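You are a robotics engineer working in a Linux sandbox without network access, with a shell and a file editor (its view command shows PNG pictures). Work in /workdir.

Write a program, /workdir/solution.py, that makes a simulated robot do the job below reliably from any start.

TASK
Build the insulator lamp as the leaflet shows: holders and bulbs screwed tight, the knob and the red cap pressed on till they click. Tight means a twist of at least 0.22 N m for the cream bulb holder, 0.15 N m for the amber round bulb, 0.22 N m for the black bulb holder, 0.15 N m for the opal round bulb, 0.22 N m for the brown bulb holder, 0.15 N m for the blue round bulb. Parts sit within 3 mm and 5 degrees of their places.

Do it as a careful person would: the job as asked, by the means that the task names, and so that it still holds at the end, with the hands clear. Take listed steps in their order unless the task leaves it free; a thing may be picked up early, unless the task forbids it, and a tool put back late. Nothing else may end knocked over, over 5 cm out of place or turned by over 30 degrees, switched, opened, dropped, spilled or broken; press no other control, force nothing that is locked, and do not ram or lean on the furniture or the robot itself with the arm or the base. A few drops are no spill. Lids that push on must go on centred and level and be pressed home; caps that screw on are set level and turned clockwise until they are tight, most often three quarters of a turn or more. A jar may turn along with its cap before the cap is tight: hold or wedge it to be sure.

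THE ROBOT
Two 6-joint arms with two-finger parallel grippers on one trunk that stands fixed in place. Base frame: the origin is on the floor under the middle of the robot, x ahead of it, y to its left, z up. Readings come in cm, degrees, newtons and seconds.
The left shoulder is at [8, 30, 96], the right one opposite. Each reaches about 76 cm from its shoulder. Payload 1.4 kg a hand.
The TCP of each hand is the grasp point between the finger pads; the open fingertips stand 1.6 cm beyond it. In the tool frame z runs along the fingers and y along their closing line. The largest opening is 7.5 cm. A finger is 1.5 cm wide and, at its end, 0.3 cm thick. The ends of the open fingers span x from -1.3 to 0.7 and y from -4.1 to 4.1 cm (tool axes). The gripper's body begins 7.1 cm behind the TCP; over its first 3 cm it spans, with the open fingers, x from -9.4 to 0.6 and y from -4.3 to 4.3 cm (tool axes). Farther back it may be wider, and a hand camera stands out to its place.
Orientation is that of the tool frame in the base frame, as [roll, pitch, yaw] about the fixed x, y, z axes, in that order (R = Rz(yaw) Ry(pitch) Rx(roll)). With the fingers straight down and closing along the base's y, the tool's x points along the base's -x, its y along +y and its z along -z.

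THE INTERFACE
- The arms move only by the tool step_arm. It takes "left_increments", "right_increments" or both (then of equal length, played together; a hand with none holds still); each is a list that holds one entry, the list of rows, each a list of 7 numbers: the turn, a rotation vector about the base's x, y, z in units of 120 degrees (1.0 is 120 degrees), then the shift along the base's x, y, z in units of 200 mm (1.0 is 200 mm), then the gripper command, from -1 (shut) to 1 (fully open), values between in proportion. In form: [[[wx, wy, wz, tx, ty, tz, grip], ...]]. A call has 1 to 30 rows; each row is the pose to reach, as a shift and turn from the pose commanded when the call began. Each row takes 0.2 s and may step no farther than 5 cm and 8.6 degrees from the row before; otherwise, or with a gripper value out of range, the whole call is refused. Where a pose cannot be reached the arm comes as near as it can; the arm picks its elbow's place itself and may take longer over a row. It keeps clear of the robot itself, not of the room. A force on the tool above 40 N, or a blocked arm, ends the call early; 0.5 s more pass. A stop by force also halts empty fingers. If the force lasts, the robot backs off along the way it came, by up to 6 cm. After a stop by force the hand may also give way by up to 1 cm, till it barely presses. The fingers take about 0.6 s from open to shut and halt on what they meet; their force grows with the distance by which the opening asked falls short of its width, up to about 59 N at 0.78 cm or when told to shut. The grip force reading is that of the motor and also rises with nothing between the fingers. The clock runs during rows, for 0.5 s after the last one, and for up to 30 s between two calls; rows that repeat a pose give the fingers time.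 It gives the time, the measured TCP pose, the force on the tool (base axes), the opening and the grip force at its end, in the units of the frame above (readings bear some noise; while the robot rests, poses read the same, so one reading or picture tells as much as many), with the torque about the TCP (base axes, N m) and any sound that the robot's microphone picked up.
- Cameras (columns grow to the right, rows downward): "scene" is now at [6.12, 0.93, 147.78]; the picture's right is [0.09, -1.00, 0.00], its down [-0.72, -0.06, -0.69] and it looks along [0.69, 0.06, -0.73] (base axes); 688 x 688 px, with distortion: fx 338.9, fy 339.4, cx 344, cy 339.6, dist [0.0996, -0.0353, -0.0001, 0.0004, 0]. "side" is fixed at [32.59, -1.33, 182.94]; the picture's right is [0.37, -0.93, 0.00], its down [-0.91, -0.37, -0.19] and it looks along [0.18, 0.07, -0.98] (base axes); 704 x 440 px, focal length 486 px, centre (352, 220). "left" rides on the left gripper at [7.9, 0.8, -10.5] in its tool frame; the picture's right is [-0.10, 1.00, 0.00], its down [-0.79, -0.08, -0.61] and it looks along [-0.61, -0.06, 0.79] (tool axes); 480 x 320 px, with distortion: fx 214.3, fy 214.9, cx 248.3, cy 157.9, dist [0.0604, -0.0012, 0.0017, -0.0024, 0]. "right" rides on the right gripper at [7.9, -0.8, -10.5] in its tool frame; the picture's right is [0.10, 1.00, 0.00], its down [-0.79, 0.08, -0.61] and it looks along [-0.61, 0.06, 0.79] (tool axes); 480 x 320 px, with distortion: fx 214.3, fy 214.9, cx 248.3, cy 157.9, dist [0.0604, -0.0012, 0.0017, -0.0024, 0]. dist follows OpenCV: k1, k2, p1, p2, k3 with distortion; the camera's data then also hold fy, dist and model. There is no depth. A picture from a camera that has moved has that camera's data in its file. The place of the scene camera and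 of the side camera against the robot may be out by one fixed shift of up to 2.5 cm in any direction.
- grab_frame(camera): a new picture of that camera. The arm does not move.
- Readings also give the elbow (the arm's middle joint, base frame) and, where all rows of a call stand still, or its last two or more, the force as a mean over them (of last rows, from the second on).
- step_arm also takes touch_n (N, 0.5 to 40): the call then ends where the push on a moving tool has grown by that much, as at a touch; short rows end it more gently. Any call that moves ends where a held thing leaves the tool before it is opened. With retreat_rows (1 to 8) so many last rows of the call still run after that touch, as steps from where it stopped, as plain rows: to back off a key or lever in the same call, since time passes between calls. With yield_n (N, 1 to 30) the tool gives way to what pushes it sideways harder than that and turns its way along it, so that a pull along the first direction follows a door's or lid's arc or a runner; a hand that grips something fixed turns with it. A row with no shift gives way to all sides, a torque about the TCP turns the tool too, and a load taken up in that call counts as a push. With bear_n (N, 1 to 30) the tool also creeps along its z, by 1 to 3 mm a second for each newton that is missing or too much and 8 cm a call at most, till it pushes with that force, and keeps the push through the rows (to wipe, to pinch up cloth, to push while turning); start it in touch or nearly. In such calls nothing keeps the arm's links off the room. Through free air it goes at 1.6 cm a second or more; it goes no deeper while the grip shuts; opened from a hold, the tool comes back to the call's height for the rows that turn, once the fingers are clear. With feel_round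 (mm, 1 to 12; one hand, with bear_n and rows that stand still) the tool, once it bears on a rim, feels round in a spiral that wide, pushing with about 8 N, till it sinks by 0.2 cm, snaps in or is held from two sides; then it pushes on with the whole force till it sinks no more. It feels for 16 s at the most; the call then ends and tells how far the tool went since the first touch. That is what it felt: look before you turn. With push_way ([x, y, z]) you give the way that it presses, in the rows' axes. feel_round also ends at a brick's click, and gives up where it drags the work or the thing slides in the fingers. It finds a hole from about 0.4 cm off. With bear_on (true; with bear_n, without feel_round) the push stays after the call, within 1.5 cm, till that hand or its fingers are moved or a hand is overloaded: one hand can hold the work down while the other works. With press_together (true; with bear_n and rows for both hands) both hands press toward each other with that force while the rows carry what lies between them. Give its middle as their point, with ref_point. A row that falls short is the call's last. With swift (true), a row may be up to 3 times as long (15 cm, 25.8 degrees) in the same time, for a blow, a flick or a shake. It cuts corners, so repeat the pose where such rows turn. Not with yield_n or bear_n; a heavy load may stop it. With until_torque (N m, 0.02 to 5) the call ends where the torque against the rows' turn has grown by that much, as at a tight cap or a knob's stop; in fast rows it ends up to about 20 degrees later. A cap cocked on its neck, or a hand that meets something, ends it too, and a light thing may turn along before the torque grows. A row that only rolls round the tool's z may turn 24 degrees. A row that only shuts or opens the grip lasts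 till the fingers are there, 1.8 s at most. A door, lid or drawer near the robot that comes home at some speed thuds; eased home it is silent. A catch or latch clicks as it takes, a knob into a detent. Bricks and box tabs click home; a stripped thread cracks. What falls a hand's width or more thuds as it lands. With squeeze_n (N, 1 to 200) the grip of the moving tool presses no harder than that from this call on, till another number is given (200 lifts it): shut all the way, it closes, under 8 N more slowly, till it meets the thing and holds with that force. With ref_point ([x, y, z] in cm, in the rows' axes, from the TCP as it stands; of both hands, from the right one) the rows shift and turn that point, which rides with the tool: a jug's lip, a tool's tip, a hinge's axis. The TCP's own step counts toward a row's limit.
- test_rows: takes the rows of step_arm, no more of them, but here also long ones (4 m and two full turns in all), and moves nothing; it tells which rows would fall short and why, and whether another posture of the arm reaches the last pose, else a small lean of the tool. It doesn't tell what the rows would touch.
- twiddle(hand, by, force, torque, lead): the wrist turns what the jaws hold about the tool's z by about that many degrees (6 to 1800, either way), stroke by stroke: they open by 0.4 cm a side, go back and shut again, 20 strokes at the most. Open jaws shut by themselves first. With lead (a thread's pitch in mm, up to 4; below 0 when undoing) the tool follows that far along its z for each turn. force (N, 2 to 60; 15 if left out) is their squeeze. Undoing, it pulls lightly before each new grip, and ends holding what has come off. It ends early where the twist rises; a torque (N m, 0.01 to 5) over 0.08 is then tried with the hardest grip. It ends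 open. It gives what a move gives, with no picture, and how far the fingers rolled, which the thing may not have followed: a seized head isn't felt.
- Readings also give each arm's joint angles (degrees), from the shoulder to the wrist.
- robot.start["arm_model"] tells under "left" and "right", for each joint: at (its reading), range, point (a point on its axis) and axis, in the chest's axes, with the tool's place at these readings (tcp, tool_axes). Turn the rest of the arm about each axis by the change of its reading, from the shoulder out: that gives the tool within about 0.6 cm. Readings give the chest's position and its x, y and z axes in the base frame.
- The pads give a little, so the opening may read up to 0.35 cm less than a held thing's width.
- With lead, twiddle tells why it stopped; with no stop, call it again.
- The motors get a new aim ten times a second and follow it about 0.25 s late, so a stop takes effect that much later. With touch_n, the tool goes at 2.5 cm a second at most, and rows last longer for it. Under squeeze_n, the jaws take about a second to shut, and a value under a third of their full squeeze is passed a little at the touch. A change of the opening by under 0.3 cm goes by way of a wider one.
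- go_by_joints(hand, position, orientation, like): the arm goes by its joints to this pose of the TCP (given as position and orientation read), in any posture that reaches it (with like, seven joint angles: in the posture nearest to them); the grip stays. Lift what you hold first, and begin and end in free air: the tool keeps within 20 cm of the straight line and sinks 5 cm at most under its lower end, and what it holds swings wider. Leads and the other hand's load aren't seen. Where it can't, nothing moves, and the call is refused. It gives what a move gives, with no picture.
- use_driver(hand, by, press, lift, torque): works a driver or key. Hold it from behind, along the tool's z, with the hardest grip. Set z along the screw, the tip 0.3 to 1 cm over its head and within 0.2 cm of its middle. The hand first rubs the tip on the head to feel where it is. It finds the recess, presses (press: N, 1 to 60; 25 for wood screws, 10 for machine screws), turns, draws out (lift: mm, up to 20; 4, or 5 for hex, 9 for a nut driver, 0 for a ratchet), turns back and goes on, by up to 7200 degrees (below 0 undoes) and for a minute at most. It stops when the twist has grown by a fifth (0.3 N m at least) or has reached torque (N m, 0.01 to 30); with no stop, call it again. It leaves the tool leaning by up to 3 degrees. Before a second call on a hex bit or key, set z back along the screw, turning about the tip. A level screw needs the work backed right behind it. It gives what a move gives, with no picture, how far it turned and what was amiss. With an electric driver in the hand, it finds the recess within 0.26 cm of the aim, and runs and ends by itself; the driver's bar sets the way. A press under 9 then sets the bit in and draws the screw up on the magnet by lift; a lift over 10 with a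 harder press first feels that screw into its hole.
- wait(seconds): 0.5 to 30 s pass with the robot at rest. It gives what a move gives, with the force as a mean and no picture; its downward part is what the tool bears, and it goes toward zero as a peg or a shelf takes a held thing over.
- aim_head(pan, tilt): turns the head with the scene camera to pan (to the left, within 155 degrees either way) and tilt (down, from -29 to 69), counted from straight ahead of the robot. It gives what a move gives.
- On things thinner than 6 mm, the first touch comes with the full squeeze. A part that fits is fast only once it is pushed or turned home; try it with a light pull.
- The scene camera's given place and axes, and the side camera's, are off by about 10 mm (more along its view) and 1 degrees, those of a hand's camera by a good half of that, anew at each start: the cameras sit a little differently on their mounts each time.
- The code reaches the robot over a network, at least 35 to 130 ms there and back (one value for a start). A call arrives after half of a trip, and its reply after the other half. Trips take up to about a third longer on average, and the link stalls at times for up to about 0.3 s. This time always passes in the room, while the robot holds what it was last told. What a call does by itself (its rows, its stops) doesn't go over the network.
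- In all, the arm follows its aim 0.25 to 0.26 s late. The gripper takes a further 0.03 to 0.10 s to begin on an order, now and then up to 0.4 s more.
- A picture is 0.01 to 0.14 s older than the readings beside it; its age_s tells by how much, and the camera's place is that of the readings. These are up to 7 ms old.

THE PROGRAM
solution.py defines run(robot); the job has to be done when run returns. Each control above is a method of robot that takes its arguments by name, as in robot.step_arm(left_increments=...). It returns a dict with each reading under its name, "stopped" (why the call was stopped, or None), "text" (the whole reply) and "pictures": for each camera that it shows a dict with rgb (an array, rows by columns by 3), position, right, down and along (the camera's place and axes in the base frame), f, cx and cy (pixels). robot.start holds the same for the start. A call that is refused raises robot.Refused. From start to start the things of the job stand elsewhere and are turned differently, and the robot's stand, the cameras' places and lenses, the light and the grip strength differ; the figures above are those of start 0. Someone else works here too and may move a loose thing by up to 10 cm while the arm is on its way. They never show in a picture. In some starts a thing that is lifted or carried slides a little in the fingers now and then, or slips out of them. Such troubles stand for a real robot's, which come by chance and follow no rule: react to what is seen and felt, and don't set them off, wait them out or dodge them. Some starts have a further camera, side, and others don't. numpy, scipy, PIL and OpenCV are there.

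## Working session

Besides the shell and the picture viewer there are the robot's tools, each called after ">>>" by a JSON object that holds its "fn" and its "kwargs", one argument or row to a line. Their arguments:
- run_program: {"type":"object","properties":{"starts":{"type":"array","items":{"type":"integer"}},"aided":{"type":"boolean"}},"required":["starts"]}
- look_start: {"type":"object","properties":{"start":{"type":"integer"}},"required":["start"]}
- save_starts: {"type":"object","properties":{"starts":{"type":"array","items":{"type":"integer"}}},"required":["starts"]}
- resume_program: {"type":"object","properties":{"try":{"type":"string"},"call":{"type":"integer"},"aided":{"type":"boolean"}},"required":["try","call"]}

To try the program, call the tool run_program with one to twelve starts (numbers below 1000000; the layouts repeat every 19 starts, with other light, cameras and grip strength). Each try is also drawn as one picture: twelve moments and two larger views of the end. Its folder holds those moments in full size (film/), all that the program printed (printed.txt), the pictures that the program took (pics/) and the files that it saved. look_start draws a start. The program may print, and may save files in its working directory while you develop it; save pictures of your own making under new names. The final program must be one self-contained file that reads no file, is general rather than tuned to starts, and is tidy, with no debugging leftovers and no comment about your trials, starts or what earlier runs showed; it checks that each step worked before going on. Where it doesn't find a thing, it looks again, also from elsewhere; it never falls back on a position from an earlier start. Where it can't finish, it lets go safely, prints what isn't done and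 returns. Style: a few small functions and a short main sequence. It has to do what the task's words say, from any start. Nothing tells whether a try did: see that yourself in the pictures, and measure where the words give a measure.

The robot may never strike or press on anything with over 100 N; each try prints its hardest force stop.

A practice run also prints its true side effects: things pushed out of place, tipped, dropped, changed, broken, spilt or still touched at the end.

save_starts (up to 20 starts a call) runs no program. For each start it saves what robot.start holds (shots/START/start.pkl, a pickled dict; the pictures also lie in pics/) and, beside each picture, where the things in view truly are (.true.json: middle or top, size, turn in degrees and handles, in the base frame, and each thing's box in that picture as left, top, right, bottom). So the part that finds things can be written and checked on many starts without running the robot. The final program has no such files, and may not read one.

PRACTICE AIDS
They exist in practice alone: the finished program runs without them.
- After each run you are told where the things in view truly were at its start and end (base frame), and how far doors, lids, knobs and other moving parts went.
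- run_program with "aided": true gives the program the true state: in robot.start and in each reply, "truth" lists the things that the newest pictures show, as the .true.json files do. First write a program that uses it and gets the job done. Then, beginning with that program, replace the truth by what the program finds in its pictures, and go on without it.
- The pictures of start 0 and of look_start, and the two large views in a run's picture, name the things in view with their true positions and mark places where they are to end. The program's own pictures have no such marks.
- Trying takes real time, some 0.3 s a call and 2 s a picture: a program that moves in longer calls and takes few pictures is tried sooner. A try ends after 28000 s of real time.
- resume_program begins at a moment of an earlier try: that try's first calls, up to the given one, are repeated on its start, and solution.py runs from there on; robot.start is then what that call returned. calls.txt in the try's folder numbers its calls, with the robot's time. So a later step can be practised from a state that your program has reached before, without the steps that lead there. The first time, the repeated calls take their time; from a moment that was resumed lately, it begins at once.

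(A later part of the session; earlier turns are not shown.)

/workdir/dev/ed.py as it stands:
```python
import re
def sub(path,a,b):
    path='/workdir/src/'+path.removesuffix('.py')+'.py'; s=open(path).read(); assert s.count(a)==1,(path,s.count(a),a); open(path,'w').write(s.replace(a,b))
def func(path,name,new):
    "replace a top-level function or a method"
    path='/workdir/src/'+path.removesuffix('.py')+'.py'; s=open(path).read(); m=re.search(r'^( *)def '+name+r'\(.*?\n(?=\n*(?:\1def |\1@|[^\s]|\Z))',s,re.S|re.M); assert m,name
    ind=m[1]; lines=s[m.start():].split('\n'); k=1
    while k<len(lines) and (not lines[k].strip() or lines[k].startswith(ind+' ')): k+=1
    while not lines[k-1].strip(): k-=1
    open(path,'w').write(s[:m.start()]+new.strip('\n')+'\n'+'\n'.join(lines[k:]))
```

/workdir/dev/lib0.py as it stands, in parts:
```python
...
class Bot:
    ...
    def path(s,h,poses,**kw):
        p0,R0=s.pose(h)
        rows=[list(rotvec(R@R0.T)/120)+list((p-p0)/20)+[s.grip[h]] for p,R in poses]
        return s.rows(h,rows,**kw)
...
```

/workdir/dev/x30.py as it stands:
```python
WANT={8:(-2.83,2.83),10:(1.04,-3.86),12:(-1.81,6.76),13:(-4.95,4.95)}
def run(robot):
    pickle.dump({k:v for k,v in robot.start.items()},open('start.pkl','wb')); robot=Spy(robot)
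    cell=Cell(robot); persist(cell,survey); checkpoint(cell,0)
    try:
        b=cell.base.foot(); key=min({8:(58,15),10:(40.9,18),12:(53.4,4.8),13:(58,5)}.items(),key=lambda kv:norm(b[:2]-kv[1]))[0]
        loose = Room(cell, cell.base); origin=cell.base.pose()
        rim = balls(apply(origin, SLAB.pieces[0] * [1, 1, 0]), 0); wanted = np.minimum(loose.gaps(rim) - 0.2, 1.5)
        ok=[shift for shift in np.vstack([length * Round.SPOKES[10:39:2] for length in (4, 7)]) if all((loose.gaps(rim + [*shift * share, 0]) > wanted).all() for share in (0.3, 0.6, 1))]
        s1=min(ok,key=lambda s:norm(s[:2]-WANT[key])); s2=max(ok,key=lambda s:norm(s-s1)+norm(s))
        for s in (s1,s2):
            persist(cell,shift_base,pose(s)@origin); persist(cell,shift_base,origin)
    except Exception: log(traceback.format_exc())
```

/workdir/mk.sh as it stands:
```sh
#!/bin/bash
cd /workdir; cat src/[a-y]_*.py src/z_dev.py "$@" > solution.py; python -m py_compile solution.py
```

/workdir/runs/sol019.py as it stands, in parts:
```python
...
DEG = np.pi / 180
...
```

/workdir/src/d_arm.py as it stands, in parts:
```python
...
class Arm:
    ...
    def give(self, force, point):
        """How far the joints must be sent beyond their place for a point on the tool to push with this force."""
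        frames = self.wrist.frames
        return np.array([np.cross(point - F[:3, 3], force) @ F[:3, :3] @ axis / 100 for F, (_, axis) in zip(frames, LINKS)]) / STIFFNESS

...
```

```bash
cd /workdir && for f in runs/018_start*/dbg.txt; do n=$(awk '/^====== 0/,/^====== 1 /' $f | grep -c "    press"); [ $n -gt 5 ] && echo $f && awk '/^====== 0/,/^====== 1 /' $f | grep "FIT\|press\|sink\|heard\|TROUBLE\|held\|look" | cut -c1-190 | head -48; done
```

```text
runs/018_start142/dbg.txt
  look #32 q 0.59 m 0.86 s 1.00 [ 23.57 -20.08  74.  ] err[-0.13 -0.28  0.  ] tilt 0 z 74.0 base err[ 0.03 -0.25]  n9
  held #39 q 0.56/0.60 moved [-0.04 -0.02  0.02] [-0.47  1.04] axis [1.16 0.73] err[-0.28 -0.33  0.04] tilt 0 z 79.6 base err[-0.1  -0.23]  n9
  held #41 q 0.57/0.58 moved [0.01 0.01 0.  ] [ 0.16 -0.09] axis [-0.14 -0.38] err[-0.08 -0.2  -0.03] tilt 0 z 80.3 base err[-0.07 -0.25] bb86 n9
  held #43 q 0.57/0.57 moved [ 0.01  0.   -0.  ] [ 0.04 -0.06] axis [0.22 0.03] err[-0.09 -0.17 -0.05] tilt 0 z 77.6 base err[-0.07 -0.24] bb75 n7
  look #49 q 0.64 m 0.90 s 1.00 [32.16  0.02 74.  ] err[ 0.06 -0.18  0.  ] tilt 0 z 74.0 base err[-0.02 -0.23] bb77 n10
  look #51 q 0.86 m 0.80 s 1.00 [ 22.4  -25.72  74.  ]   n4
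  held #60 q 0.81/0.81 moved [ 0.16  0.01 -0.01] [ 0.05 -2.57] axis [-1.44 -3.45]   n3
FIT Step(name='red cap', peg='switch', seat=0.05) cost 5.47 tilt -28 yaw 150
  held #62 q 0.98/0.98 moved [ 0.    0.   -0.01] [0.04 0.32] axis [-0.12 -0.54]  bb77 n6
  held #64 q 0.95/0.95 moved [-0.01 -0.   -0.  ] [-0.    0.42] axis [-0.5  0.3]  bb75 n6
    sink [-0.07 -0.13  0.5 ] out 0.01 r 0.2 [-0.2 -0.5  0.3] [-0.03 -0.18]
  held #70 q 0.72/0.72 moved [ 0.    0.   -0.01] [ 0.05 -0.08] axis [-0.   -0.33]  bb76 n4
    press [-0.16  0.07  0.08] [ 0.91 -0.35] [-0.88  2.54 -0.18 -0.91 -0.41 -1.35] #71 t141 F[ 0.4 -0.9  2.4] T[-0.01 -0.05  0.01] w1.65 g52.7
    press [-0.15  0.09  0.04] [ 0.88 -0.42] [-1.44  4.01 -0.17 -1.45 -0.7  -2.44] #72 t143 F[1.3 3.2 5.4] T[-0.02  0.02  0.  ] w1.65 g52.5
    press [-0.23  0.08 -0.12] [ 0.81 -0.33] [-1.94  5.55 -0.41 -1.92 -0.98 -3.42] #73 t144 F[2.9 2.8 7.7] T[-0.03  0.11 -0.04] w1.65 g53.2
    press [-0.38  0.16 -0.2 ] [ 0.69 -0.17] [-2.25  7.19 -0.62 -2.25 -1.33 -4.48] #74 t145 F[ 0.4  0.7 11.2] T[ 0.    0.07 -0.03] w1.65 g53.5
    press [-0.22 -0.06 -0.28] [0.64 0.16] [-2.26  8.84 -0.54 -2.78 -1.46 -5.54] #75 t147 F[-1.9 -2.2 13.6] T[ 0.02 -0.01 -0.04] w1.65 g52.5
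    press [-0.27 -0.01 -0.29] [0.25 0.47] [-2.08 10.88 -0.86 -3.21 -1.7  -6.67] #76 t148 F[-1.2  0.7 16.2] T[0.05 0.01 0.03] w1.65 g53.4
    press [-0.26 -0.06 -0.37] [0.24 0.67] [-1.76 12.82 -1.04 -3.67 -1.88 -7.73] #77 t150 F[-3.  -2.9 18.8] T[ 0.11 -0.04  0.  ] w1.65 g53.1
    press [-0.29 -0.07 -0.41] [0.32 1.06] [-1.14 14.69 -1.24 -4.1  -2.09 -8.84] #78 t151 F[-3.2  0.1 22.4] T[ 0.08 -0.02  0.06] w1.65 g53.2
    press [-0.33 -0.15 -0.54] [0.52 1.26] [-0.41 16.36 -1.59 -4.51 -2.21 -9.85] #79 t152 F[-4.8 -1.6 26.3] T[ 0.19 -0.02  0.05] w1.65 g53.0
  held #83 q 0.83/0.83 moved [ 0.01  0.01 -0.  ] [ 0.1  -0.27] axis [1.98 0.99]  bb77 n6
FIT Step(name='red cap', peg='switch', seat=0.05) cost 5.43 tilt -28 yaw 150
  held #85 q 0.97/0.97 moved [-0. -0. -0.] [-0.01  0.19] axis [1.07 0.38]  bb77 n7
  held #87 q 0.98/0.98 moved [-0. -0. -0.] [-0.03  0.19] axis [-0.2  -0.49]  bb79 n6
    sink [-0.15 -0.05  0.1 ] out 0.01 r 0.2 [-0.7 -0.5  2.2] [ 0.34 -0.13]
  held #90 q 0.63/0.63 moved [ 0.01  0.   -0.01] [ 0.02 -0.09] axis [ 0.34 -0.24]  bb78 n4
    press [-0.13  0.07  0.04] [ 0.45 -0.39] [-0.84  2.67 -0.19 -0.84 -0.48 -1.31] #91 t169 F[-1.2  1.2  5.6] T[ 0.04 -0.01 -0.01] w1.65 g53.2
    press [-0.2   0.04 -0.02] [ 0.63 -0.27] [-1.24  4.26 -0.25 -1.32 -0.72 -2.38] #92 t170 F[-0.2 -1.   5.8] T[ 0.02 -0.02  0.03] w1.65 g53.0
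    press [-0.25  0.15 -0.15] [0.55 0.  ] [-1.42  5.99 -0.52 -1.77 -1.1  -3.4 ] #93 t172 F[-0.5  2.5  9.3] T[0.06 0.   0.04] w1.65 g53.3
    press [-0.24  0.05 -0.24] [0.59 0.29] [-1.37  7.66 -0.64 -2.25 -1.34 -4.45] #94 t173 F[-1.1 -0.7 11.3] T[ 0.06 -0.04  0.01] w1.65 g53.4
    press [-0.24  0.05 -0.28] [0.21 0.4 ] [-1.28  9.73 -0.75 -2.72 -1.62 -5.55] #95 t174 F[-1.6 -1.3 13.1] T[ 0.06  0.02 -0.04] w1.65 g52.9
    press [-0.31  0.04 -0.35] [0.31 0.4 ] [-1.27 11.59 -1.32 -3.13 -1.89 -6.64] #96 t176 F[-2.3 -0.1 17. ] T[-0.03  0.06 -0.05] w1.65 g53.0
    press [-0.32 -0.01 -0.41] [0.48 0.73] [-0.89 13.32 -1.41 -3.55 -2.12 -7.72] #97 t177 F[-3.9 -0.9 20.5] T[ 0.18 -0.08  0.04] w1.65 g53.0
    press [-0.3  -0.04 -0.45] [0.52 0.81] [-0.51 15.04 -1.53 -3.98 -2.33 -8.82] #98 t179 F[-5.2 -1.7 23.8] T[0.18 0.   0.01] w1.65 g53.0
    press [-0.42 -0.17 -0.64] [0.72 1.03] [ 0.04 16.57 -1.96 -4.3  -2.43 -9.77] #99 t180 F[-5.7  0.2 26.8] T[ 0.11 -0.01  0.04] w1.65 g52.8
  held #103 q 0.73/0.73 moved [ 0.    0.   -0.01] [ 0.05 -0.06] axis [0.68 0.66]  bb77 n5
  held #106 q 0.92/0.92 moved [-0.  0.  0.] [ 0.   -0.06] axis [-0.23  0.02]   n3
  held #108 q 0.82/0.82 moved [ 0.01  0.   -0.  ] [ 0.09 -0.34] axis [-0.02  0.25]   n2
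  look #114 q 0.84 m 0.80 s 1.00 [ 27.88 -33.92  74.  ]   n3
  look #117 q 0.89 m 0.95 s 1.00 [ 28.   -33.75  74.  ]  bb67 n11
  held #124 q 0.90/0.90 moved [ 0.01  0.01 -0.03] [ 0.1  -1.37] axis [ 0.   -1.45]  bb65 n8
FIT Step(name='red cap', peg='switch', seat=0.05) cost 3.73 tilt 29 yaw 45
  held #126 q 0.95/0.95 moved [0.01 0.   0.01] [ 0.03 -0.21] axis [-0.51 -0.32]  bb73 n7
  held #128 q 0.95/0.95 moved [0.01 0.   0.  ] [ 0.  -0.3] axis [-0.35 -0.15]  bb68 n8
    sink [0.13 0.12 0.41] out 0.33 r 0.2 [ 0.3 -0.4  0.1] [-0.45 -0.47]
  held #132 q 0.86/0.86 moved [ 0.01  0.   -0.01] [ 0.02 -0.42] axis [-0.76 -0.87]  bb74 n8
    press [0.17 0.15 0.14] [-0.16 -0.15] [-2.3   2.27  0.03 -0.98 -0.99 -1.13] #133 t239 F[0.9 0.  2.1] T[-0.04  0.01 -0.04] w1.66 g53.1
```

```bash
cd /workdir && cat > /tmp/e3.py <<'EOF'
import sys; sys.path.insert(0,'dev')
from ed import sub, func
sub('d_arm','STIFFNESS = np.array([80, 80, 80, 40, 10, 10]) * DEG','STIFFNESS = np.array([80, 80, 80, 10, 10, 10]) * DEG')
sub('h_hand','''arm.give(-1.5 * Z, foot) * bool(radius)''','''arm.give(-1.5 * Z, foot) * [1, 1, 1, 0.25, 1, 1] * bool(radius)''')
sub('h_hand','''    """Sends the held part to foot; with a radius it goes round a circle there, pushing down lightly."""''','''    """Sends the held part to foot; with a radius it goes round a circle there, pushing so lightly that friction holds the wrist."""''')
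EOF
python /tmp/e3.py; sed -i 's/for s in (s1,s2):/for s in (s1,s2)[:2]:/' dev/x30.py; ./mk.sh dev/x30.py
```

```text
(no output)
```

>>> {"fn": "run_program", "kwargs": {
  "starts": [141,143],
  "aided": true
}}

```text
start 141: the program ran to its end; ended at 223 s after 123 calls; force stops 0; side effects: none; picture: runs/020_start141/film.png
truly, at the start (base frame, cm): oak lamp base middle [58.0, 15.0, 81.5], turned -90.0 degrees; brass cup middle [46.4, 48.5, 74.6], turned -119.0 degrees; brown insulator middle [43.8, 29.7, 75.8], turned -152.0 degrees; brass cup middle [43.0, 13.3, 74.6], turned -68.0 degrees; white insulator middle [53.7, 38.4, 75.8], turned -148.0 degrees; steel collar middle [36.4, 18.6, 74.7], turned -176.0 degrees; green insulator middle [69.3, 16.6, 75.8], turned 111.0 degrees; brass cup middle [69.1, 37.4, 74.6], turned 79.0 degrees; copper sleeve middle [47.5, -1.0, 75.4], turned -61.0 degrees; white insulator middle [65.5, 49.2, 75.8], turned 137.0 degrees; cream bulb holder middle [49.3, -14.3, 76.5], turned 9.0 degrees; amber round bulb middle [67.9, -7.1, 77.8], turned 87.0 degrees; black bulb holder middle [40.7, -12.8, 76.5], turned -167.0 degrees; opal round bulb middle [63.2, -29.5, 77.8], turned -108.0 degrees; brown bulb holder middle [45.4, 5.6, 76.5], turned 59.0 degrees; blue round bulb middle [37.6, -25.3, 77.8], turned 162.0 degrees
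truly, at the end (base frame, cm): oak lamp base middle [56.0, 16.5, 81.5], turned -87.0 degrees; brass cup middle [46.4, 48.5, 74.6], turned -119.0 degrees; brown insulator middle [43.8, 29.7, 75.8], turned -152.0 degrees; brass cup middle [43.0, 13.3, 74.6], turned -68.0 degrees; white insulator middle [53.7, 38.4, 75.8], turned -148.0 degrees; steel collar middle [36.4, 18.6, 74.7], turned -176.0 degrees; green insulator middle [69.3, 16.6, 75.8], turned 111.0 degrees; brass cup middle [69.1, 37.4, 74.6], turned 79.0 degrees; copper sleeve middle [47.5, -1.0, 75.4], turned -61.0 degrees; white insulator middle [65.5, 49.2, 75.8], turned 137.0 degrees; cream bulb holder middle [49.3, -14.3, 76.5], turned 9.0 degrees; amber round bulb middle [67.9, -7.1, 77.8], turned 87.0 degrees; black bulb holder middle [40.7, -12.8, 76.5], turned -167.0 degrees; opal round bulb middle [63.2, -29.5, 77.8], turned -108.0 degrees; brown bulb holder middle [45.4, 5.6, 76.5], turned 59.0 degrees; blue round bulb middle [37.6, -25.3, 77.8], turned 162.0 degrees
Trouble: stopped in row 1 (left hand): the arm was blocked; the commanded pose is now the measured one
Trouble: stopped in row 1 (left hand): the arm was blocked; the commanded pose is now the measured one
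Trouble: stopped in row 1 (left hand): the arm was blocked; the commanded pose is now the measured one
Trouble: no hand can take the base
Trouble: no hand can take the base
Trouble: no hand can take the base
Trouble: no hand can take the base
Trouble: no hand can take the base
Trouble: no hand can take the base
Trouble: no hand can take the base
Trouble: no hand can take the base
Trouble: no hand can take the base
Trouble: no hand can take the base
Trouble: no hand can take the base
Trouble: no hand can take the base
Trouble: no hand can take the base
Trouble: no hand can take the base
Trouble: no hand can take the base
Trouble: no hand can take the base
Trouble: no hand can take the base
Trouble: no hand can take the base
Trouble: no hand can take the base
Trouble: no hand can take the base
Trouble: no hand can take the base

start 143: the program ran to its end; ended at 363 s after 223 calls; force stops 0; side effects: none; picture: runs/020_start143/film.png
truly, at the start (base frame, cm): oak lamp base middle [40.9, 18.0, 81.5], turned -87.0 degrees; brass cup middle [21.6, 27.2, 74.6], turned -46.0 degrees; brown insulator middle [51.6, 49.1, 75.8], turned -103.0 degrees; brass cup middle [24.7, 16.9, 74.6], turned 62.0 degrees; white insulator middle [46.1, 42.1, 75.8], turned 84.0 degrees; steel collar middle [31.0, 38.0, 74.7], turned 58.0 degrees; green insulator middle [54.5, 16.0, 75.8], turned 74.0 degrees; brass cup middle [25.2, 51.5, 74.6], turned 41.0 degrees; copper sleeve middle [31.2, 7.2, 75.4], turned 177.0 degrees; white insulator middle [42.4, 51.3, 75.8], turned 170.0 degrees; cream bulb holder middle [23.5, -15.1, 76.5], turned 33.0 degrees; amber round bulb middle [63.6, -11.2, 77.8], turned -33.0 degrees; black bulb holder middle [33.0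, -4.5, 76.5], turned 41.0 degrees; opal round bulb middle [38.2, -22.7, 77.8], turned -93.0 degrees; brown bulb holder middle [26.4, -22.1, 76.5], turned -176.0 degrees; blue round bulb middle [54.1, -3.5, 77.8], turned -79.0 degrees
truly, at the end (base frame, cm): oak lamp base middle [40.6, 18.9, 81.5], turned -86.0 degrees; brass cup middle [21.6, 27.2, 74.6], turned -46.0 degrees; brown insulator middle [51.6, 49.1, 75.8], turned -103.0 degrees; brass cup middle [24.7, 16.9, 74.6], turned 62.0 degrees; white insulator middle [46.1, 42.1, 75.8], turned 84.0 degrees; steel collar middle [31.0, 38.0, 74.7], turned 58.0 degrees; green insulator middle [54.5, 16.0, 75.8], turned 74.0 degrees; brass cup middle [25.2, 51.5, 74.6], turned 41.0 degrees; copper sleeve middle [31.2, 7.2, 75.4], turned 177.0 degrees; white insulator middle [42.4, 51.3, 75.8], turned 170.0 degrees; cream bulb holder middle [23.5, -15.1, 76.5], turned 33.0 degrees; amber round bulb middle [63.6, -11.2, 77.8], turned -33.0 degrees; black bulb holder middle [33.0, -4.5, 76.5], turned 41.0 degrees; opal round bulb middle [38.2, -22.7, 77.8], turned -93.0 degrees; brown bulb holder middle [26.4, -22.1, 76.5], turned -176.0 degrees; blue round bulb middle [54.1, -3.5, 77.8], turned -79.0 degrees
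Trouble: stopped in row 1 (left hand): the arm was blocked; the commanded pose is now the measured one
Trouble: stopped in row 1 (left hand): the arm was blocked; the commanded pose is now the measured one
Trouble: stopped in row 1 (left hand): the arm was blocked; the commanded pose is now the measured one
Trouble: stopped in row 1 (left hand): the arm was blocked; the commanded pose is now the measured one
Trouble: stopped in row 1 (left hand): the arm was blocked; the commanded pose is now the measured one
Trouble: stopped in row 1 (left hand): the arm was blocked; the commanded pose is now the measured one
Trouble: stopped in row 1 (left hand): the arm was blocked; the commanded pose is now the measured one
Trouble: stopped in row 1 (left hand): the arm was blocked; the commanded pose is now the measured one
```

```bash
cd /workdir; for s in 141 143; do echo == $s; grep "SHIFT\|drag\|base now\|TROUBLE" runs/020_start$s/dbg.txt | cut -c1-150 | head -42; done; python dev/u23.py runs/020_start141 | tail -12
```

```text
== 141
SHIFT [-2.83  2.83  0.  ] [-0.    0.    0.08] left cost 0.22 tilt 35 yaw -15 4.433867331559201 [58.33 15.37 74.  ]
   drag 0.00 [0. 0. 3.] [ 0.06 -0.11  0.16] [-0.21 -0.15 -0.01] #39 t99 F[ 0.8  0.2 -3.5] T[-0.28  0.01 -0.11] w0.96 g52.8
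   drag 0.18 [-0.18  0.32  6.  ] [0.13 0.18 0.24] [-0.64 -1.33 -0.06] #40 t100 F[ 5.5 -2.2 -4.7] T[-0.01  0.35  0.03] w0.96 g52.4
   drag 0.36 [-2.02  1.32  9.  ] [0.08 0.3  0.35] [-0.73 -2.11 -0.44] #41 t100 F[ 8.9 -4.5 -7.4] T[0.11 0.37 0.04] w0.96 g52.9
   drag 0.36 [-5.15  3.49 10.  ] [-0.04  0.4   0.16] [-0.53 -1.75 -0.48] #42 t101 F[ 3.1 -4.  -8.7] T[ 0.09 -0.02  0.04] w0.96 g53.6
   drag 0.36 [-7.91  5.34 10.  ] [-0.28  0.64  0.27] [-0.32 -1.61 -0.46] #43 t102 F[10.3 -5.5 -6.6] T[-0.24  0.22  0.04] w0.96 g52.6
   drag 0.54 [-9.95  6.47 10.  ] [-1.4   1.5   0.14] [ 0.18  0.   -0.16] #44 t103 F[10.8 -6.5 -6.4] T[-0.25  0.18 -0.08] w0.96 g53.1
   drag 0.72 [-10.08   6.57  10.  ] [-2.    1.94  0.07] [ 0.13  0.12 -0.11] #45 t104 F[ 6.9 -6.2 -5.4] T[-0.19 -0.13 -0.04] w0.96 g53.9
   drag 0.90 [-9.81  6.86 10.  ] [-2.45  2.34  0.05] [ 0.22  0.41 -0.3 ] #46 t104 F[ 7.7 -6.9 -5.3] T[-0.09  0.11  0.03] w0.96 g53.0
   drag 1.00 [-9.64  7.51 10.  ] [-2.85  2.67 -0.01] [ 0.31  0.71 -0.5 ] #47 t105 F[ 4.8 -6.  -7.3] T[-0.01 -0.13  0.02] w0.93 g53.1
   base now [55.58 17.4  74.  ] [0.   0.   4.98] err[ 0.28  0.4  -4.97] tilt 0 z 74.0 base err[0.28 0.4 ]
SHIFT [ 2.75 -2.03  0.  ] [0.   0.   4.98] left cost 0.15 tilt 35 yaw -10 4.433867331559201 [55.58 17.4  74.  ]
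   drag 0.00 [0. 0. 3.] [ 0.03 -0.15  0.13] [ 0.06 -0.12 -0.04] #62 t131 F[ 2.6  0.2 -3.6] T[-0.1   0.13 -0.02] w0.96 g52.7
   drag 0.20 [-0.09  0.45  6.  ] [ 0.1  -0.16  0.16] [ 0.22  0.66 -0.24] #63 t132 F[-4.1  1.4 -4.4] T[-0.23 -0.29  0.04] w0.96 g52.7
   drag 0.40 [ 1.31 -0.31  9.  ] [ 0.2  -0.23  0.23] [ 0.41  1.95 -0.49] #64 t132 F[-9.9  3.6 -5.6] T[-0.36 -0.19  0.02] w0.96 g53.1
TROUBLE stopped in row 1 (left hand): the arm was blocked; the commanded pose is now the measured one 
SHIFT [ 2.83 -1.99  0.  ] [0.   0.   5.06] left cost 0.15 tilt 35 yaw -10 4.433867331559201 [55.5  17.36 74.  ]
   drag 0.00 [0. 0. 3.] [ 0.04 -0.09  0.03] [-0.04 -0.19 -0.2 ] #80 t157 F[-2.8 -0.4 -2.3] T[-0.14 -0.03  0.04] w0.96 g53.0
   drag 0.20 [-0.12  0.27  6.  ] [0.18 0.05 0.2 ] [ 0.18  0.88 -0.1 ] #81 t158 F[ 0.8  0.8 -5.5] T[-0.16  0.08  0.07] w0.96 g53.0
   drag 0.40 [ 1.05 -1.12  9.  ] [ 0.19 -0.34  0.22] [ 0.17  1.59 -0.6 ] #82 t159 F[-10.    5.   -6.1] T[-0.43 -0.15  0.04] w0.96 g52.9
TROUBLE stopped in row 1 (left hand): the arm was blocked; the commanded pose is now the measured one 
SHIFT [ 2.81 -1.98  0.  ] [0.   0.   4.97] left cost 0.15 tilt 35 yaw -10 4.433867331559201 [55.52 17.35 74.  ]
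   drag 0.00 [0. 0. 3.] [0.08 0.05 0.05] [-0.1  -0.08  0.15] #96 t182 F[-3.4  0.8 -1.1] T[-0.24 -0.14  0.04] w0.96 g52.9
   drag 0.21 [-0.24 -0.15  6.  ] [ 0.1  -0.12  0.16] [-0.26  0.65 -0.17] #97 t183 F[-5.2  1.4 -3.2] T[-0.2  -0.27  0.03] w0.96 g52.7
   drag 0.42 [ 1.16 -1.04  9.  ] [ 0.19 -0.28  0.35] [-0.06  1.53 -0.65] #98 t184 F[-4.9  3.2 -9. ] T[-0.25 -0.21 -0.01] w0.96 g53.2
   drag 0.42 [ 3.97 -2.7  10.  ] [ 0.25 -0.35  0.34] [-0.12  1.64 -0.6 ] #99 t185 F[-11.4   4.4  -9.1] T[-0.15 -0.19  0.04] w0.96 g52.7
TROUBLE stopped in row 1 (left hand): the arm was blocked; the commanded pose is now the measured one 
SHIFT [-22.99   1.09   0.  ] [ 0.    0.   -2.63] left cost inf tilt 0 yaw -3 4.5 [81.32 14.28 74.  ]
TROUBLE no hand can take the base 
SHIFT [-22.95   1.06   0.  ] [ 0.    0.   -2.65] left cost inf tilt 0 yaw -3 4.5 [81.27 14.31 74.  ]
TROUBLE no hand can take the base 
SHIFT [-22.94   1.05   0.  ] [ 0.    0.   -2.66] left cost inf tilt 0 yaw -3 4.5 [81.27 14.32 74.  ]
TROUBLE no hand can take the base 
SHIFT [-22.94   1.05   0.  ] [ 0.    0.   -2.66] left cost inf tilt 0 yaw -3 4.5 [81.27 14.32 74.  ]
TROUBLE no hand can take the base 
SHIFT [-22.94   1.05   0.  ] [ 0.    0.   -2.67] left cost inf tilt 0 yaw -3 4.5 [81.27 14.32 74.  ]
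TROUBLE no hand can take the base 
SHIFT [-21.91   4.92   0.  ] [ 0.    0.   -2.67] left cost inf tilt 0 yaw -3 4.5 [81.27 14.32 74.  ]
TROUBLE no hand can take the base 
SHIFT [-21.91   4.92   0.  ] [ 0.    0.   -2.67] left cost inf tilt 0 yaw -3 4.5 [81.27 14.32 74.  ]
TROUBLE no hand can take the base 
SHIFT [-21.91   4.92   0.  ] [ 0.    0.   -2.67] left cost inf tilt 0 yaw -3 4.5 [81.28 14.32 74.  ]
== 143
SHIFT [ 1.04 -3.86  0.  ] [0.   0.   2.89] left cost 0.12 tilt 35 yaw -22 4.433867331559201 [40.75 18.15 74.  ]
   drag 0.00 [0. 0. 3.] [0.05 0.03 0.04] [-0.05 -0.09 -0.  ] #39 t87 F[-2.5  0.9 -2.9] T[-0.15 -0.22 -0.09] w0.95 g47.4
   drag 0.18 [-0.15 -0.08  6.  ] [ 0.06 -0.18  0.07] [ 0.34 -0.1   0.51] #40 t88 F[-1.5  4.1 -4. ] T[-0.4   0.03 -0.19] w0.95 g47.1
   drag 0.36 [ 0.27 -1.57  9.  ] [ 0.13 -0.3   0.18] [0.59 0.28 1.59] #41 t88 F[-3.4  8.5 -4. ] T[-0.53  0.2  -0.18] w0.95 g47.2
   drag 0.36 [ 1.04 -4.71 10.  ] [ 0.19 -0.38  0.23] [0.55 0.31 1.93] #42 t89 F[-2.  10.5 -4.6] T[-0.42  0.39 -0.17] w0.95 g47.5
TROUBLE stopped in row 1 (left hand): the arm was blocked; the commanded pose is now the measured one 
SHIFT [ 0.98 -2.77  0.  ] [0.   0.   1.33] left cost 0.11 tilt 35 yaw -24 4.433867331559201 [40.8  17.06 74.  ]
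   drag 0.00 [0. 0. 3.] [ 0.04 -0.02  0.05] [ 0.03 -0.12 -0.04] #56 t113 F[-2.3  1.1 -3.5] T[-0.14 -0.23 -0.09] w0.95 g49.4
   drag 0.24 [-0.12  0.06  6.  ] [ 0.09 -0.14  0.12] [0.27 0.02 0.69] #57 t114 F[ 0.3  4.9 -7.4] T[-0.54  0.15 -0.16] w0.95 g50.0
   drag 0.48 [ 0.4  -1.47  9.  ] [ 0.18 -0.28  0.19] [0.71 0.75 1.86] #58 t115 F[-2.6  7.4 -5.1] T[-0.4   0.34 -0.27] w0.95 g49.8
   drag 0.48 [ 1.45 -4.51 10.  ] [ 0.24 -0.36  0.26] [0.66 0.56 2.06] #59 t116 F[-3.7 10.4 -5.5] T[-0.45  0.3  -0.17] w0.95 g49.5
TROUBLE stopped in row 1 (left hand): the arm was blocked; the commanded pose is now the measured one 
SHIFT [ 0.97 -1.8   0.  ] [ 0.   -0.   -0.13] left cost 0.11 tilt 35 yaw -25 4.433867331559201 [40.81 16.08 74.  ]
   drag 0.00 [0. 0. 3.] [ 0.02 -0.02  0.08] [ 0.03 -0.12 -0.04] #73 t140 F[-1.3  1.  -2.9] T[-0.15 -0.07 -0.05] w0.95 g49.5
   drag 0.35 [-0.07  0.06  6.  ] [ 0.08 -0.12  0.13] [0.46 0.7  1.25] #74 t141 F[ 0.1  2.8 -2.9] T[-0.27  0.22  0.  ] w0.95 g49.2
   drag 0.71 [ 0.79 -1.35  9.  ] [ 0.2  -0.22  0.21] [0.9  0.97 2.73] #75 t142 F[-4.6  7.1 -1.8] T[-0.48  0.22 -0.17] w0.95 g50.4
   drag 0.71 [ 2.4  -4.27 10.  ] [ 0.28 -0.27  0.28] [0.66 0.97 2.95] #76 t143 F[-9.2  9.4 -4.8] T[-0.28 -0.11 -0.08] w0.95 g50.1
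TROUBLE stopped in row 1 (left hand): the arm was blocked; the commanded pose is now the measured one 
SHIFT [ 0.8  -0.72  0.  ] [ 0.   -0.   -1.67] left cost 0.11 tilt 35 yaw -27 4.433867331559201 [40.98 15.   74.  ]
   drag 0.00 [0. 0. 3.] [0.04 0.03 0.01] [ 0.1  -0.16  0.11] #90 t167 F[-2.9  1.8 -0.6] T[-0.04 -0.15 -0.05] w0.95 g49.1
   drag 0.67 [-0.12 -0.09  6.  ] [ 0.1  -0.06  0.08] [0.49 0.93 2.48] #91 t168 F[-3.5  2.2 -0.5] T[ 0.17  0.09 -0.1 ] w0.95 g49.6
   drag 1.00 [ 1.32 -1.09  9.  ] [ 0.19 -0.1   0.2 ] [0.59 0.9  3.77] #92 t169 F[-6.8  5.5 -5.1] T[-0.31 -0.02 -0.12] w0.95 g49.6
TROUBLE stopped in row 1 (left hand): the arm was blocked; the commanded pose is now the measured one 
SHIFT [ 0.86 -0.67  0.  ] [ 0.   -0.   -1.57] left cost 0.11 tilt 35 yaw -27 4.433867331559201 [40.92 14.96 74.  ]
   drag 0.00 [0. 0. 3.] [0.03 0.02 0.09] [-0.01 -0.21  0.06] #106 t193 F[ 0.1  0.2 -2.1] T[-0.09 -0.03 -0.08] w0.95 g48.4
   drag 0.67 [-0.1  -0.06  6.  ] [ 0.09 -0.12  0.08] [0.14 0.2  2.1 ] #107 t194 F[-5.8  4.  -0.8] T[-0.14 -0.05 -0.16] w0.95 g48.3
   drag 1.00 [ 1.35 -0.89  9.  ] [ 0.19 -0.13  0.2 ] [0.39 0.56 3.95] #108 t194 F[-5.4  6.1 -6.5] T[-0.33 -0.04 -0.11] w0.95 g48.3
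TROUBLE stopped in row 1 (left hand): the arm was blocked; the commanded pose is now the measured one 
SHIFT [ 0.86 -0.67  0.  ] [ 0.   -0.   -1.61] left cost 0.11 tilt 35 yaw -27 4.433867331559201 [40.93 14.96 74.  ]
   drag 0.00 [0. 0. 3.] [ 0.   -0.09  0.08] [-0.02 -0.21 -0.14] #122 t218 F[ 1.5 -1.2 -0.7] T[ 0.02  0.14 -0.12] w0.95 g50.3
   drag 0.70 [-0.01  0.26  6.  ] [ 0.07 -0.14  0.09] [0.19 0.62 2.56] #123 t219 F[-4.8  2.7 -1.8] T[-0.23 -0.17 -0.08] w0.95 g49.8
   drag 1.00 [ 1.52 -0.51  9.  ] [ 0.22 -0.12  0.25] [0.46 0.74 4.01] #124 t220 F[-2.5  4.2 -4. ] T[-0.1   0.23 -0.17] w0.95 g50.7
TROUBLE stopped in row 1 (left hand): the arm was blocked; the commanded pose is now the measured one 
SHIFT [ 0.83 -0.66  0.  ] [ 0.   -0.   -1.62] left cost 0.11 tilt 35 yaw -27 4.433867331559201 [40.95 14.95 74.  ]
   drag 0.00 [0. 0. 3.] [ 0.03 -0.02  0.05] [ 0.02 -0.12 -0.04] #138 t243 F[-1.6  0.9 -2.4] T[-0.08 -0.09 -0.07] w0.95 g48.8
   drag 0.70 [-0.1   0.06  6.  ] [ 0.13 -0.04  0.16] [0.33 0.56 2.48] #139 t244 F[-1.4  1.3 -2. ] T[ 0.1   0.12 -0.14] w0.95 g49.1
   drag 1.00 [ 1.25 -1.03  9.  ] [ 0.23 -0.09  0.19] [0.38 0.56 3.92] #140 t245 F[-5.1  4.7 -5.6] T[-0.15 -0.1  -0.17] w0.95 g49.4
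TROUBLE stopped in row 1 (left hand): the arm was blocked; the commanded pose is now the measured one 
SHIFT [ 0.82 -0.65  0.  ] [ 0.   -0.   -1.67] left cost 0.11 tilt 35 yaw -27 4.433867331559201 [40.96 14.94 74.  ]
   drag 0.00 [0. 0. 3.] [ 0.04 -0.04  0.11] [ 0.1  -0.16 -0.08] #156 t270 F[-0.8 -0.5 -3.6] T[ 0.17 -0.2  -0.01] w0.95 g48.8
   drag 0.63 [-0.13  0.11  6.  ] [ 0.08 -0.11  0.14] [0.59 0.43 1.62] #157 t271 F[-0.2  2.3 -7.3] T[ 0.03  0.17 -0.12] w0.95 g48.1
   drag 1.00 [ 1.35 -0.76  9.  ] [ 0.22 -0.11  0.21] [0.82 0.69 3.67] #158 t272 F[-7.1  4.5 -0.5] T[ 0.07 -0.01 -0.21] w0.95 g48.2
[[38.    0.1   0.52 -0.19 -0.12  0.06  0.34  0.05  0.47  0.36  0.11 -0.3   0.22]
 [39.    0.15 -0.55 -0.72 -1.91 -0.07  0.46 -0.12 -1.7  -0.9  -0.15 -0.21  0.05]
 [40.    0.31 -2.02 -1.01 -1.78 -0.53  0.72  0.33 -2.07 -0.09  0.42 -0.15  0.11]
 [41.    0.81 -3.39 -0.43 -0.31 -1.01  0.83  1.04 -3.06  0.15  0.88 -0.26  0.11]
 [42.    1.24 -3.53  0.07  3.24 -2.2   1.12  1.63 -4.08 -1.71 -0.11 -0.38  0.1 ]
 [43.    1.5  -2.61  0.05  7.11 -3.17  1.28  1.39 -2.15  1.22  1.58 -0.61  0.31]
 [44.    1.59 -2.05  0.53  8.33 -3.79  1.66  1.98 -1.81  1.67  1.88 -0.84  0.24]
 [45.    1.72 -1.89  0.3   8.63 -3.84  1.78  2.3  -1.48  1.08  1.41 -0.84  0.22]
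 [46.    1.99 -2.17  0.94  7.65 -4.28  1.74  2.49 -1.54  1.2   1.38 -0.85  0.28]
 [47.    2.2  -2.08  0.79  7.34 -5.    1.64  2.4  -2.69 -0.23  0.72 -0.71  0.19]
 [48.    0.24  0.42 -0.13  0.49 -0.4   0.57  0.13  0.32 -0.05 -0.06 -0.17  0.07]
 [61.   -0.04 -0.28 -0.23 -0.07  0.03 -0.18  0.22 -0.14  0.08  0.12 -0.09  0.06]]
```

```bash
cd /workdir && grep -n "find \|TROUBLE\|base now" runs/020_start141/dbg.txt | cut -c1-150 | head -14; ls runs/020_start141/pics | grep scene; cat dev/u22.py | head -40
```

```text
1:  find base 0.00 0.85 [59.24 15.78 74.65] [0. 0. 0.]
2:  find rack 0.00 0.78 [ 60.14 -13.98  72.94] [0. 0. 0.]
65:   base now [55.58 17.4  74.  ] [0.   0.   4.98] err[ 0.28  0.4  -4.97] tilt 0 z 74.0 base err[0.28 0.4 ]
71:TROUBLE stopped in row 1 (left hand): the arm was blocked; the commanded pose is now the measured one 
77:TROUBLE stopped in row 1 (left hand): the arm was blocked; the commanded pose is now the measured one 
84:TROUBLE stopped in row 1 (left hand): the arm was blocked; the commanded pose is now the measured one 
85:  find base 0.24 0.50 [81.28 14.34 73.86] [55.68 17.27 74.  ]
87:TROUBLE no hand can take the base 
88:  find base 0.50 0.51 [81.31 14.33 73.87] [81.27 14.31 74.  ]
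90:TROUBLE no hand can take the base 
91:  find base 0.51 0.51 [81.31 14.33 73.88] [81.27 14.32 74.  ]
93:TROUBLE no hand can take the base 
94:  find base 0.51 0.51 [81.31 14.33 73.89] [81.27 14.32 74.  ]
96:TROUBLE no hand can take the base 
000_scene.json
000_scene.png
005_scene.json
005_scene.png
041_scene.json
041_scene.png
066_scene.json
066_scene.png
087_scene.json
087_scene.png
108_scene.json
108_scene.png
127_scene.json
127_scene.png
128_scene.json
128_scene.png
129_scene.json
129_scene.png
130_scene.json
130_scene.png
131_scene.json
131_scene.png
132_scene.json
132_scene.png
133_scene.json
133_scene.png
134_scene.json
134_scene.png
135_scene.json
135_scene.png
136_scene.json
136_scene.png
137_scene.json
137_scene.png
138_scene.json
138_scene.png
139_scene.json
139_scene.png
140_scene.json
140_scene.png
141_scene.json
141_scene.png
142_scene.json
142_scene.png
143_scene.json
143_scene.png
144_scene.json
144_scene.png
145_scene.json
145_scene.png
"base finder check on recorded first scene pictures, against the truth"
import sys,time; sys.path.insert(0,'/workdir/dev')
from rp import *
G=load(sys.argv[1]); L=[]; G.ns['log']=lambda *a:L.append(a[2][5:])
def cases():
    for run in sorted(glob.glob('/workdir/runs/01[468]_start*')):
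        R=Replay(run); yield run[-12:],picture(R.files[4]),R.start['truth']
    for d in sorted(glob.glob('/workdir/shots/*')):
        s=pickle.load(open(d+'/start.pkl','rb')); yield d[-9:],s['pictures']['scene'],json.load(open(glob.glob(d+'/pics/*scene.true.json')[0]))
for name,p,truth in list(cases())[int(sys.argv[2])::2]:
    if isinstance(truth,dict): truth=[v for v in truth.values() if isinstance(v,list)][0]
    t=[t for t in truth if 'base' in t['name']][0]; B=G.Belief(); del L[:]
    view=G.View(p,G.Camera(B,G.camera_pose(p),[1.6,1.6,1.8,.8,.8,.8]),[]); view.balance(G.CELLS[26:50,36:96].reshape(-1,3))
    base,rack=G.Thing(B,'base',G.BASE),G.Thing(B,'rack',G.RACK); t0=time.time()
    G.locate(view,base,G.find_base,rack); G.locate(view,rack,G.find_rack,base); t1=time.time()
    yaw=[v for k,v in t.items() if 'turn' in k or 'yaw' in k][0]; f=view.track(base)
    print(name,*L,'then %.2f'%(f.quality if f else 0),'err',base.foot()[:2]-t['centre'][:2],'%.0f'%((G.rotvec(base.pose())[2]-yaw-90+180)%360-180),'rack',G.apply(np.linalg.inv(base.pose()),rack.foot())[:2].round(),'%.1fs'%(t1-t0),flush=True)
```

```bash
cd /workdir && sed -n 84,86p runs/020_start141/dbg.txt; python - <<'EOF'
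import cv2,numpy as np
a=[cv2.imread(f'/workdir/runs/020_start141/pics/{n}_scene.png')[60:480,60:620] for n in ('108','127')]
cv2.imwrite('/tmp/s.png',np.hstack(a))
EOF
python dev/cl.py runs/020_start141 2>/dev/null | sed -n 1,3p | cut -c1-200
```

```text
TROUBLE stopped in row 1 (left hand): the arm was blocked; the commanded pose is now the measured one 
  find base 0.24 0.50 [81.28 14.34 73.86] [55.68 17.27 74.  ]
SHIFT [-22.99   1.09   0.  ] [ 0.    0.   -2.63] left cost inf tilt 0 yaw -3 4.5 [81.32 14.28 74.  ]
```

View /tmp/s.png

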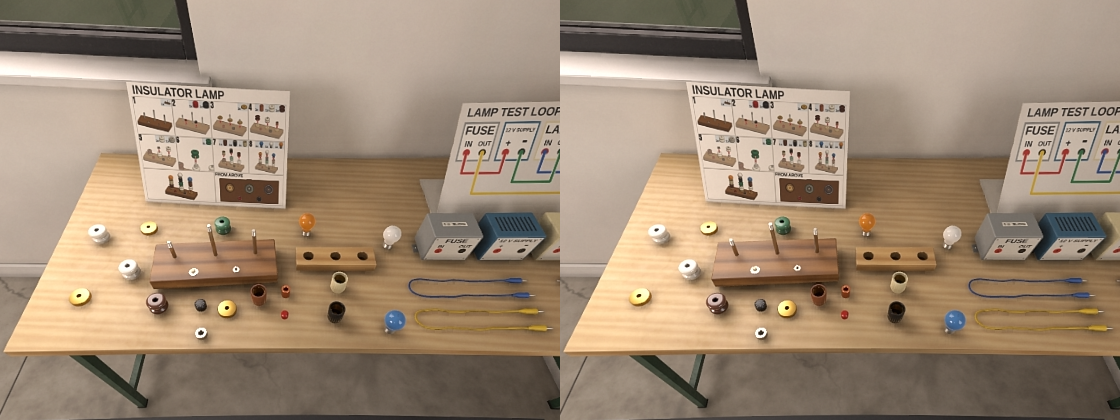

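```bash
cd /workdir && cp solution.py runs/sol020.py; cat dev/rp.py; ls runs/020_start141/*.pkl
```

```text
"replay a run offline: load(run, sol) -> namespace G and a robot that gives the logged replies"
import sys,os,pickle,json,glob,re,numpy as np,cv2
class Stop(BaseException): pass
def picture(path):
    p=json.load(open(path[:-4]+'.json')); p['rgb']=cv2.imread(path)[:,:,::-1].copy(); return p
def trace(run):
    out=[]
    with open(run+'/trace.pkl','rb') as f:
        while True:
            try: out.append(pickle.load(f))
            except EOFError: return out
class Replay:
    class Refused(Exception): pass
    def __init__(s,run,stop=10**9):
        s.run,s.stop,s.T,s.k=run,stop,trace(run),0
        s.start=pickle.load(open(run+'/start.pkl','rb')) if os.path.exists(run+'/start.pkl') else pickle.load(open('/workdir/runs/010_start%s/log.pkl'%run.split('start')[1],'rb'))[0]
        s.files=dict(zip([t[0] for t in s.T if t[1]=='grab_frame'],[f for f in sorted(glob.glob(run+'/pics/*.png'),key=lambda f:int(os.path.basename(f).split('_')[0])) if not os.path.basename(f).startswith('000')]))
        s.first=s.T[0][0]
    def seek(s,n): s.k=n+1-s.first
    def __getattr__(s,name):
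        def f(**kw):
            n,k,kw0,r,_=s.T[s.k]
            if n>s.stop: raise Stop
            if k!=name: raise Stop(f'diverged at {n}: {name} vs {k}')
            s.k+=1; r=dict(r,text='')
            if k=='grab_frame': r['pictures']={kw0['camera']:picture(s.files[n])}
            return r
        return f
def load(sol):
    os.makedirs('/tmp/fk',exist_ok=True); os.chdir('/tmp/fk')
    ns={'__name__':'sol'}; exec(compile(open(sol).read(),sol,'exec'),ns); ns['checkpoint']=lambda *a:0; ns['snap']=lambda *a:0
    return type('G',(),{'__getattr__':lambda s,k:ns[k],'ns':ns})()
def at_step(G,run,step,stop):
    R=Replay(run,stop); spy=G.Spy(R); cell=G.restore(spy,glob.glob(f'{run}/ck_{step}_*.pkl')[0]); R.seek(spy.n); return cell
runs/020_start141/ck_0_31.pkl
runs/020_start141/start.pkl
runs/020_start141/trace.pkl
```

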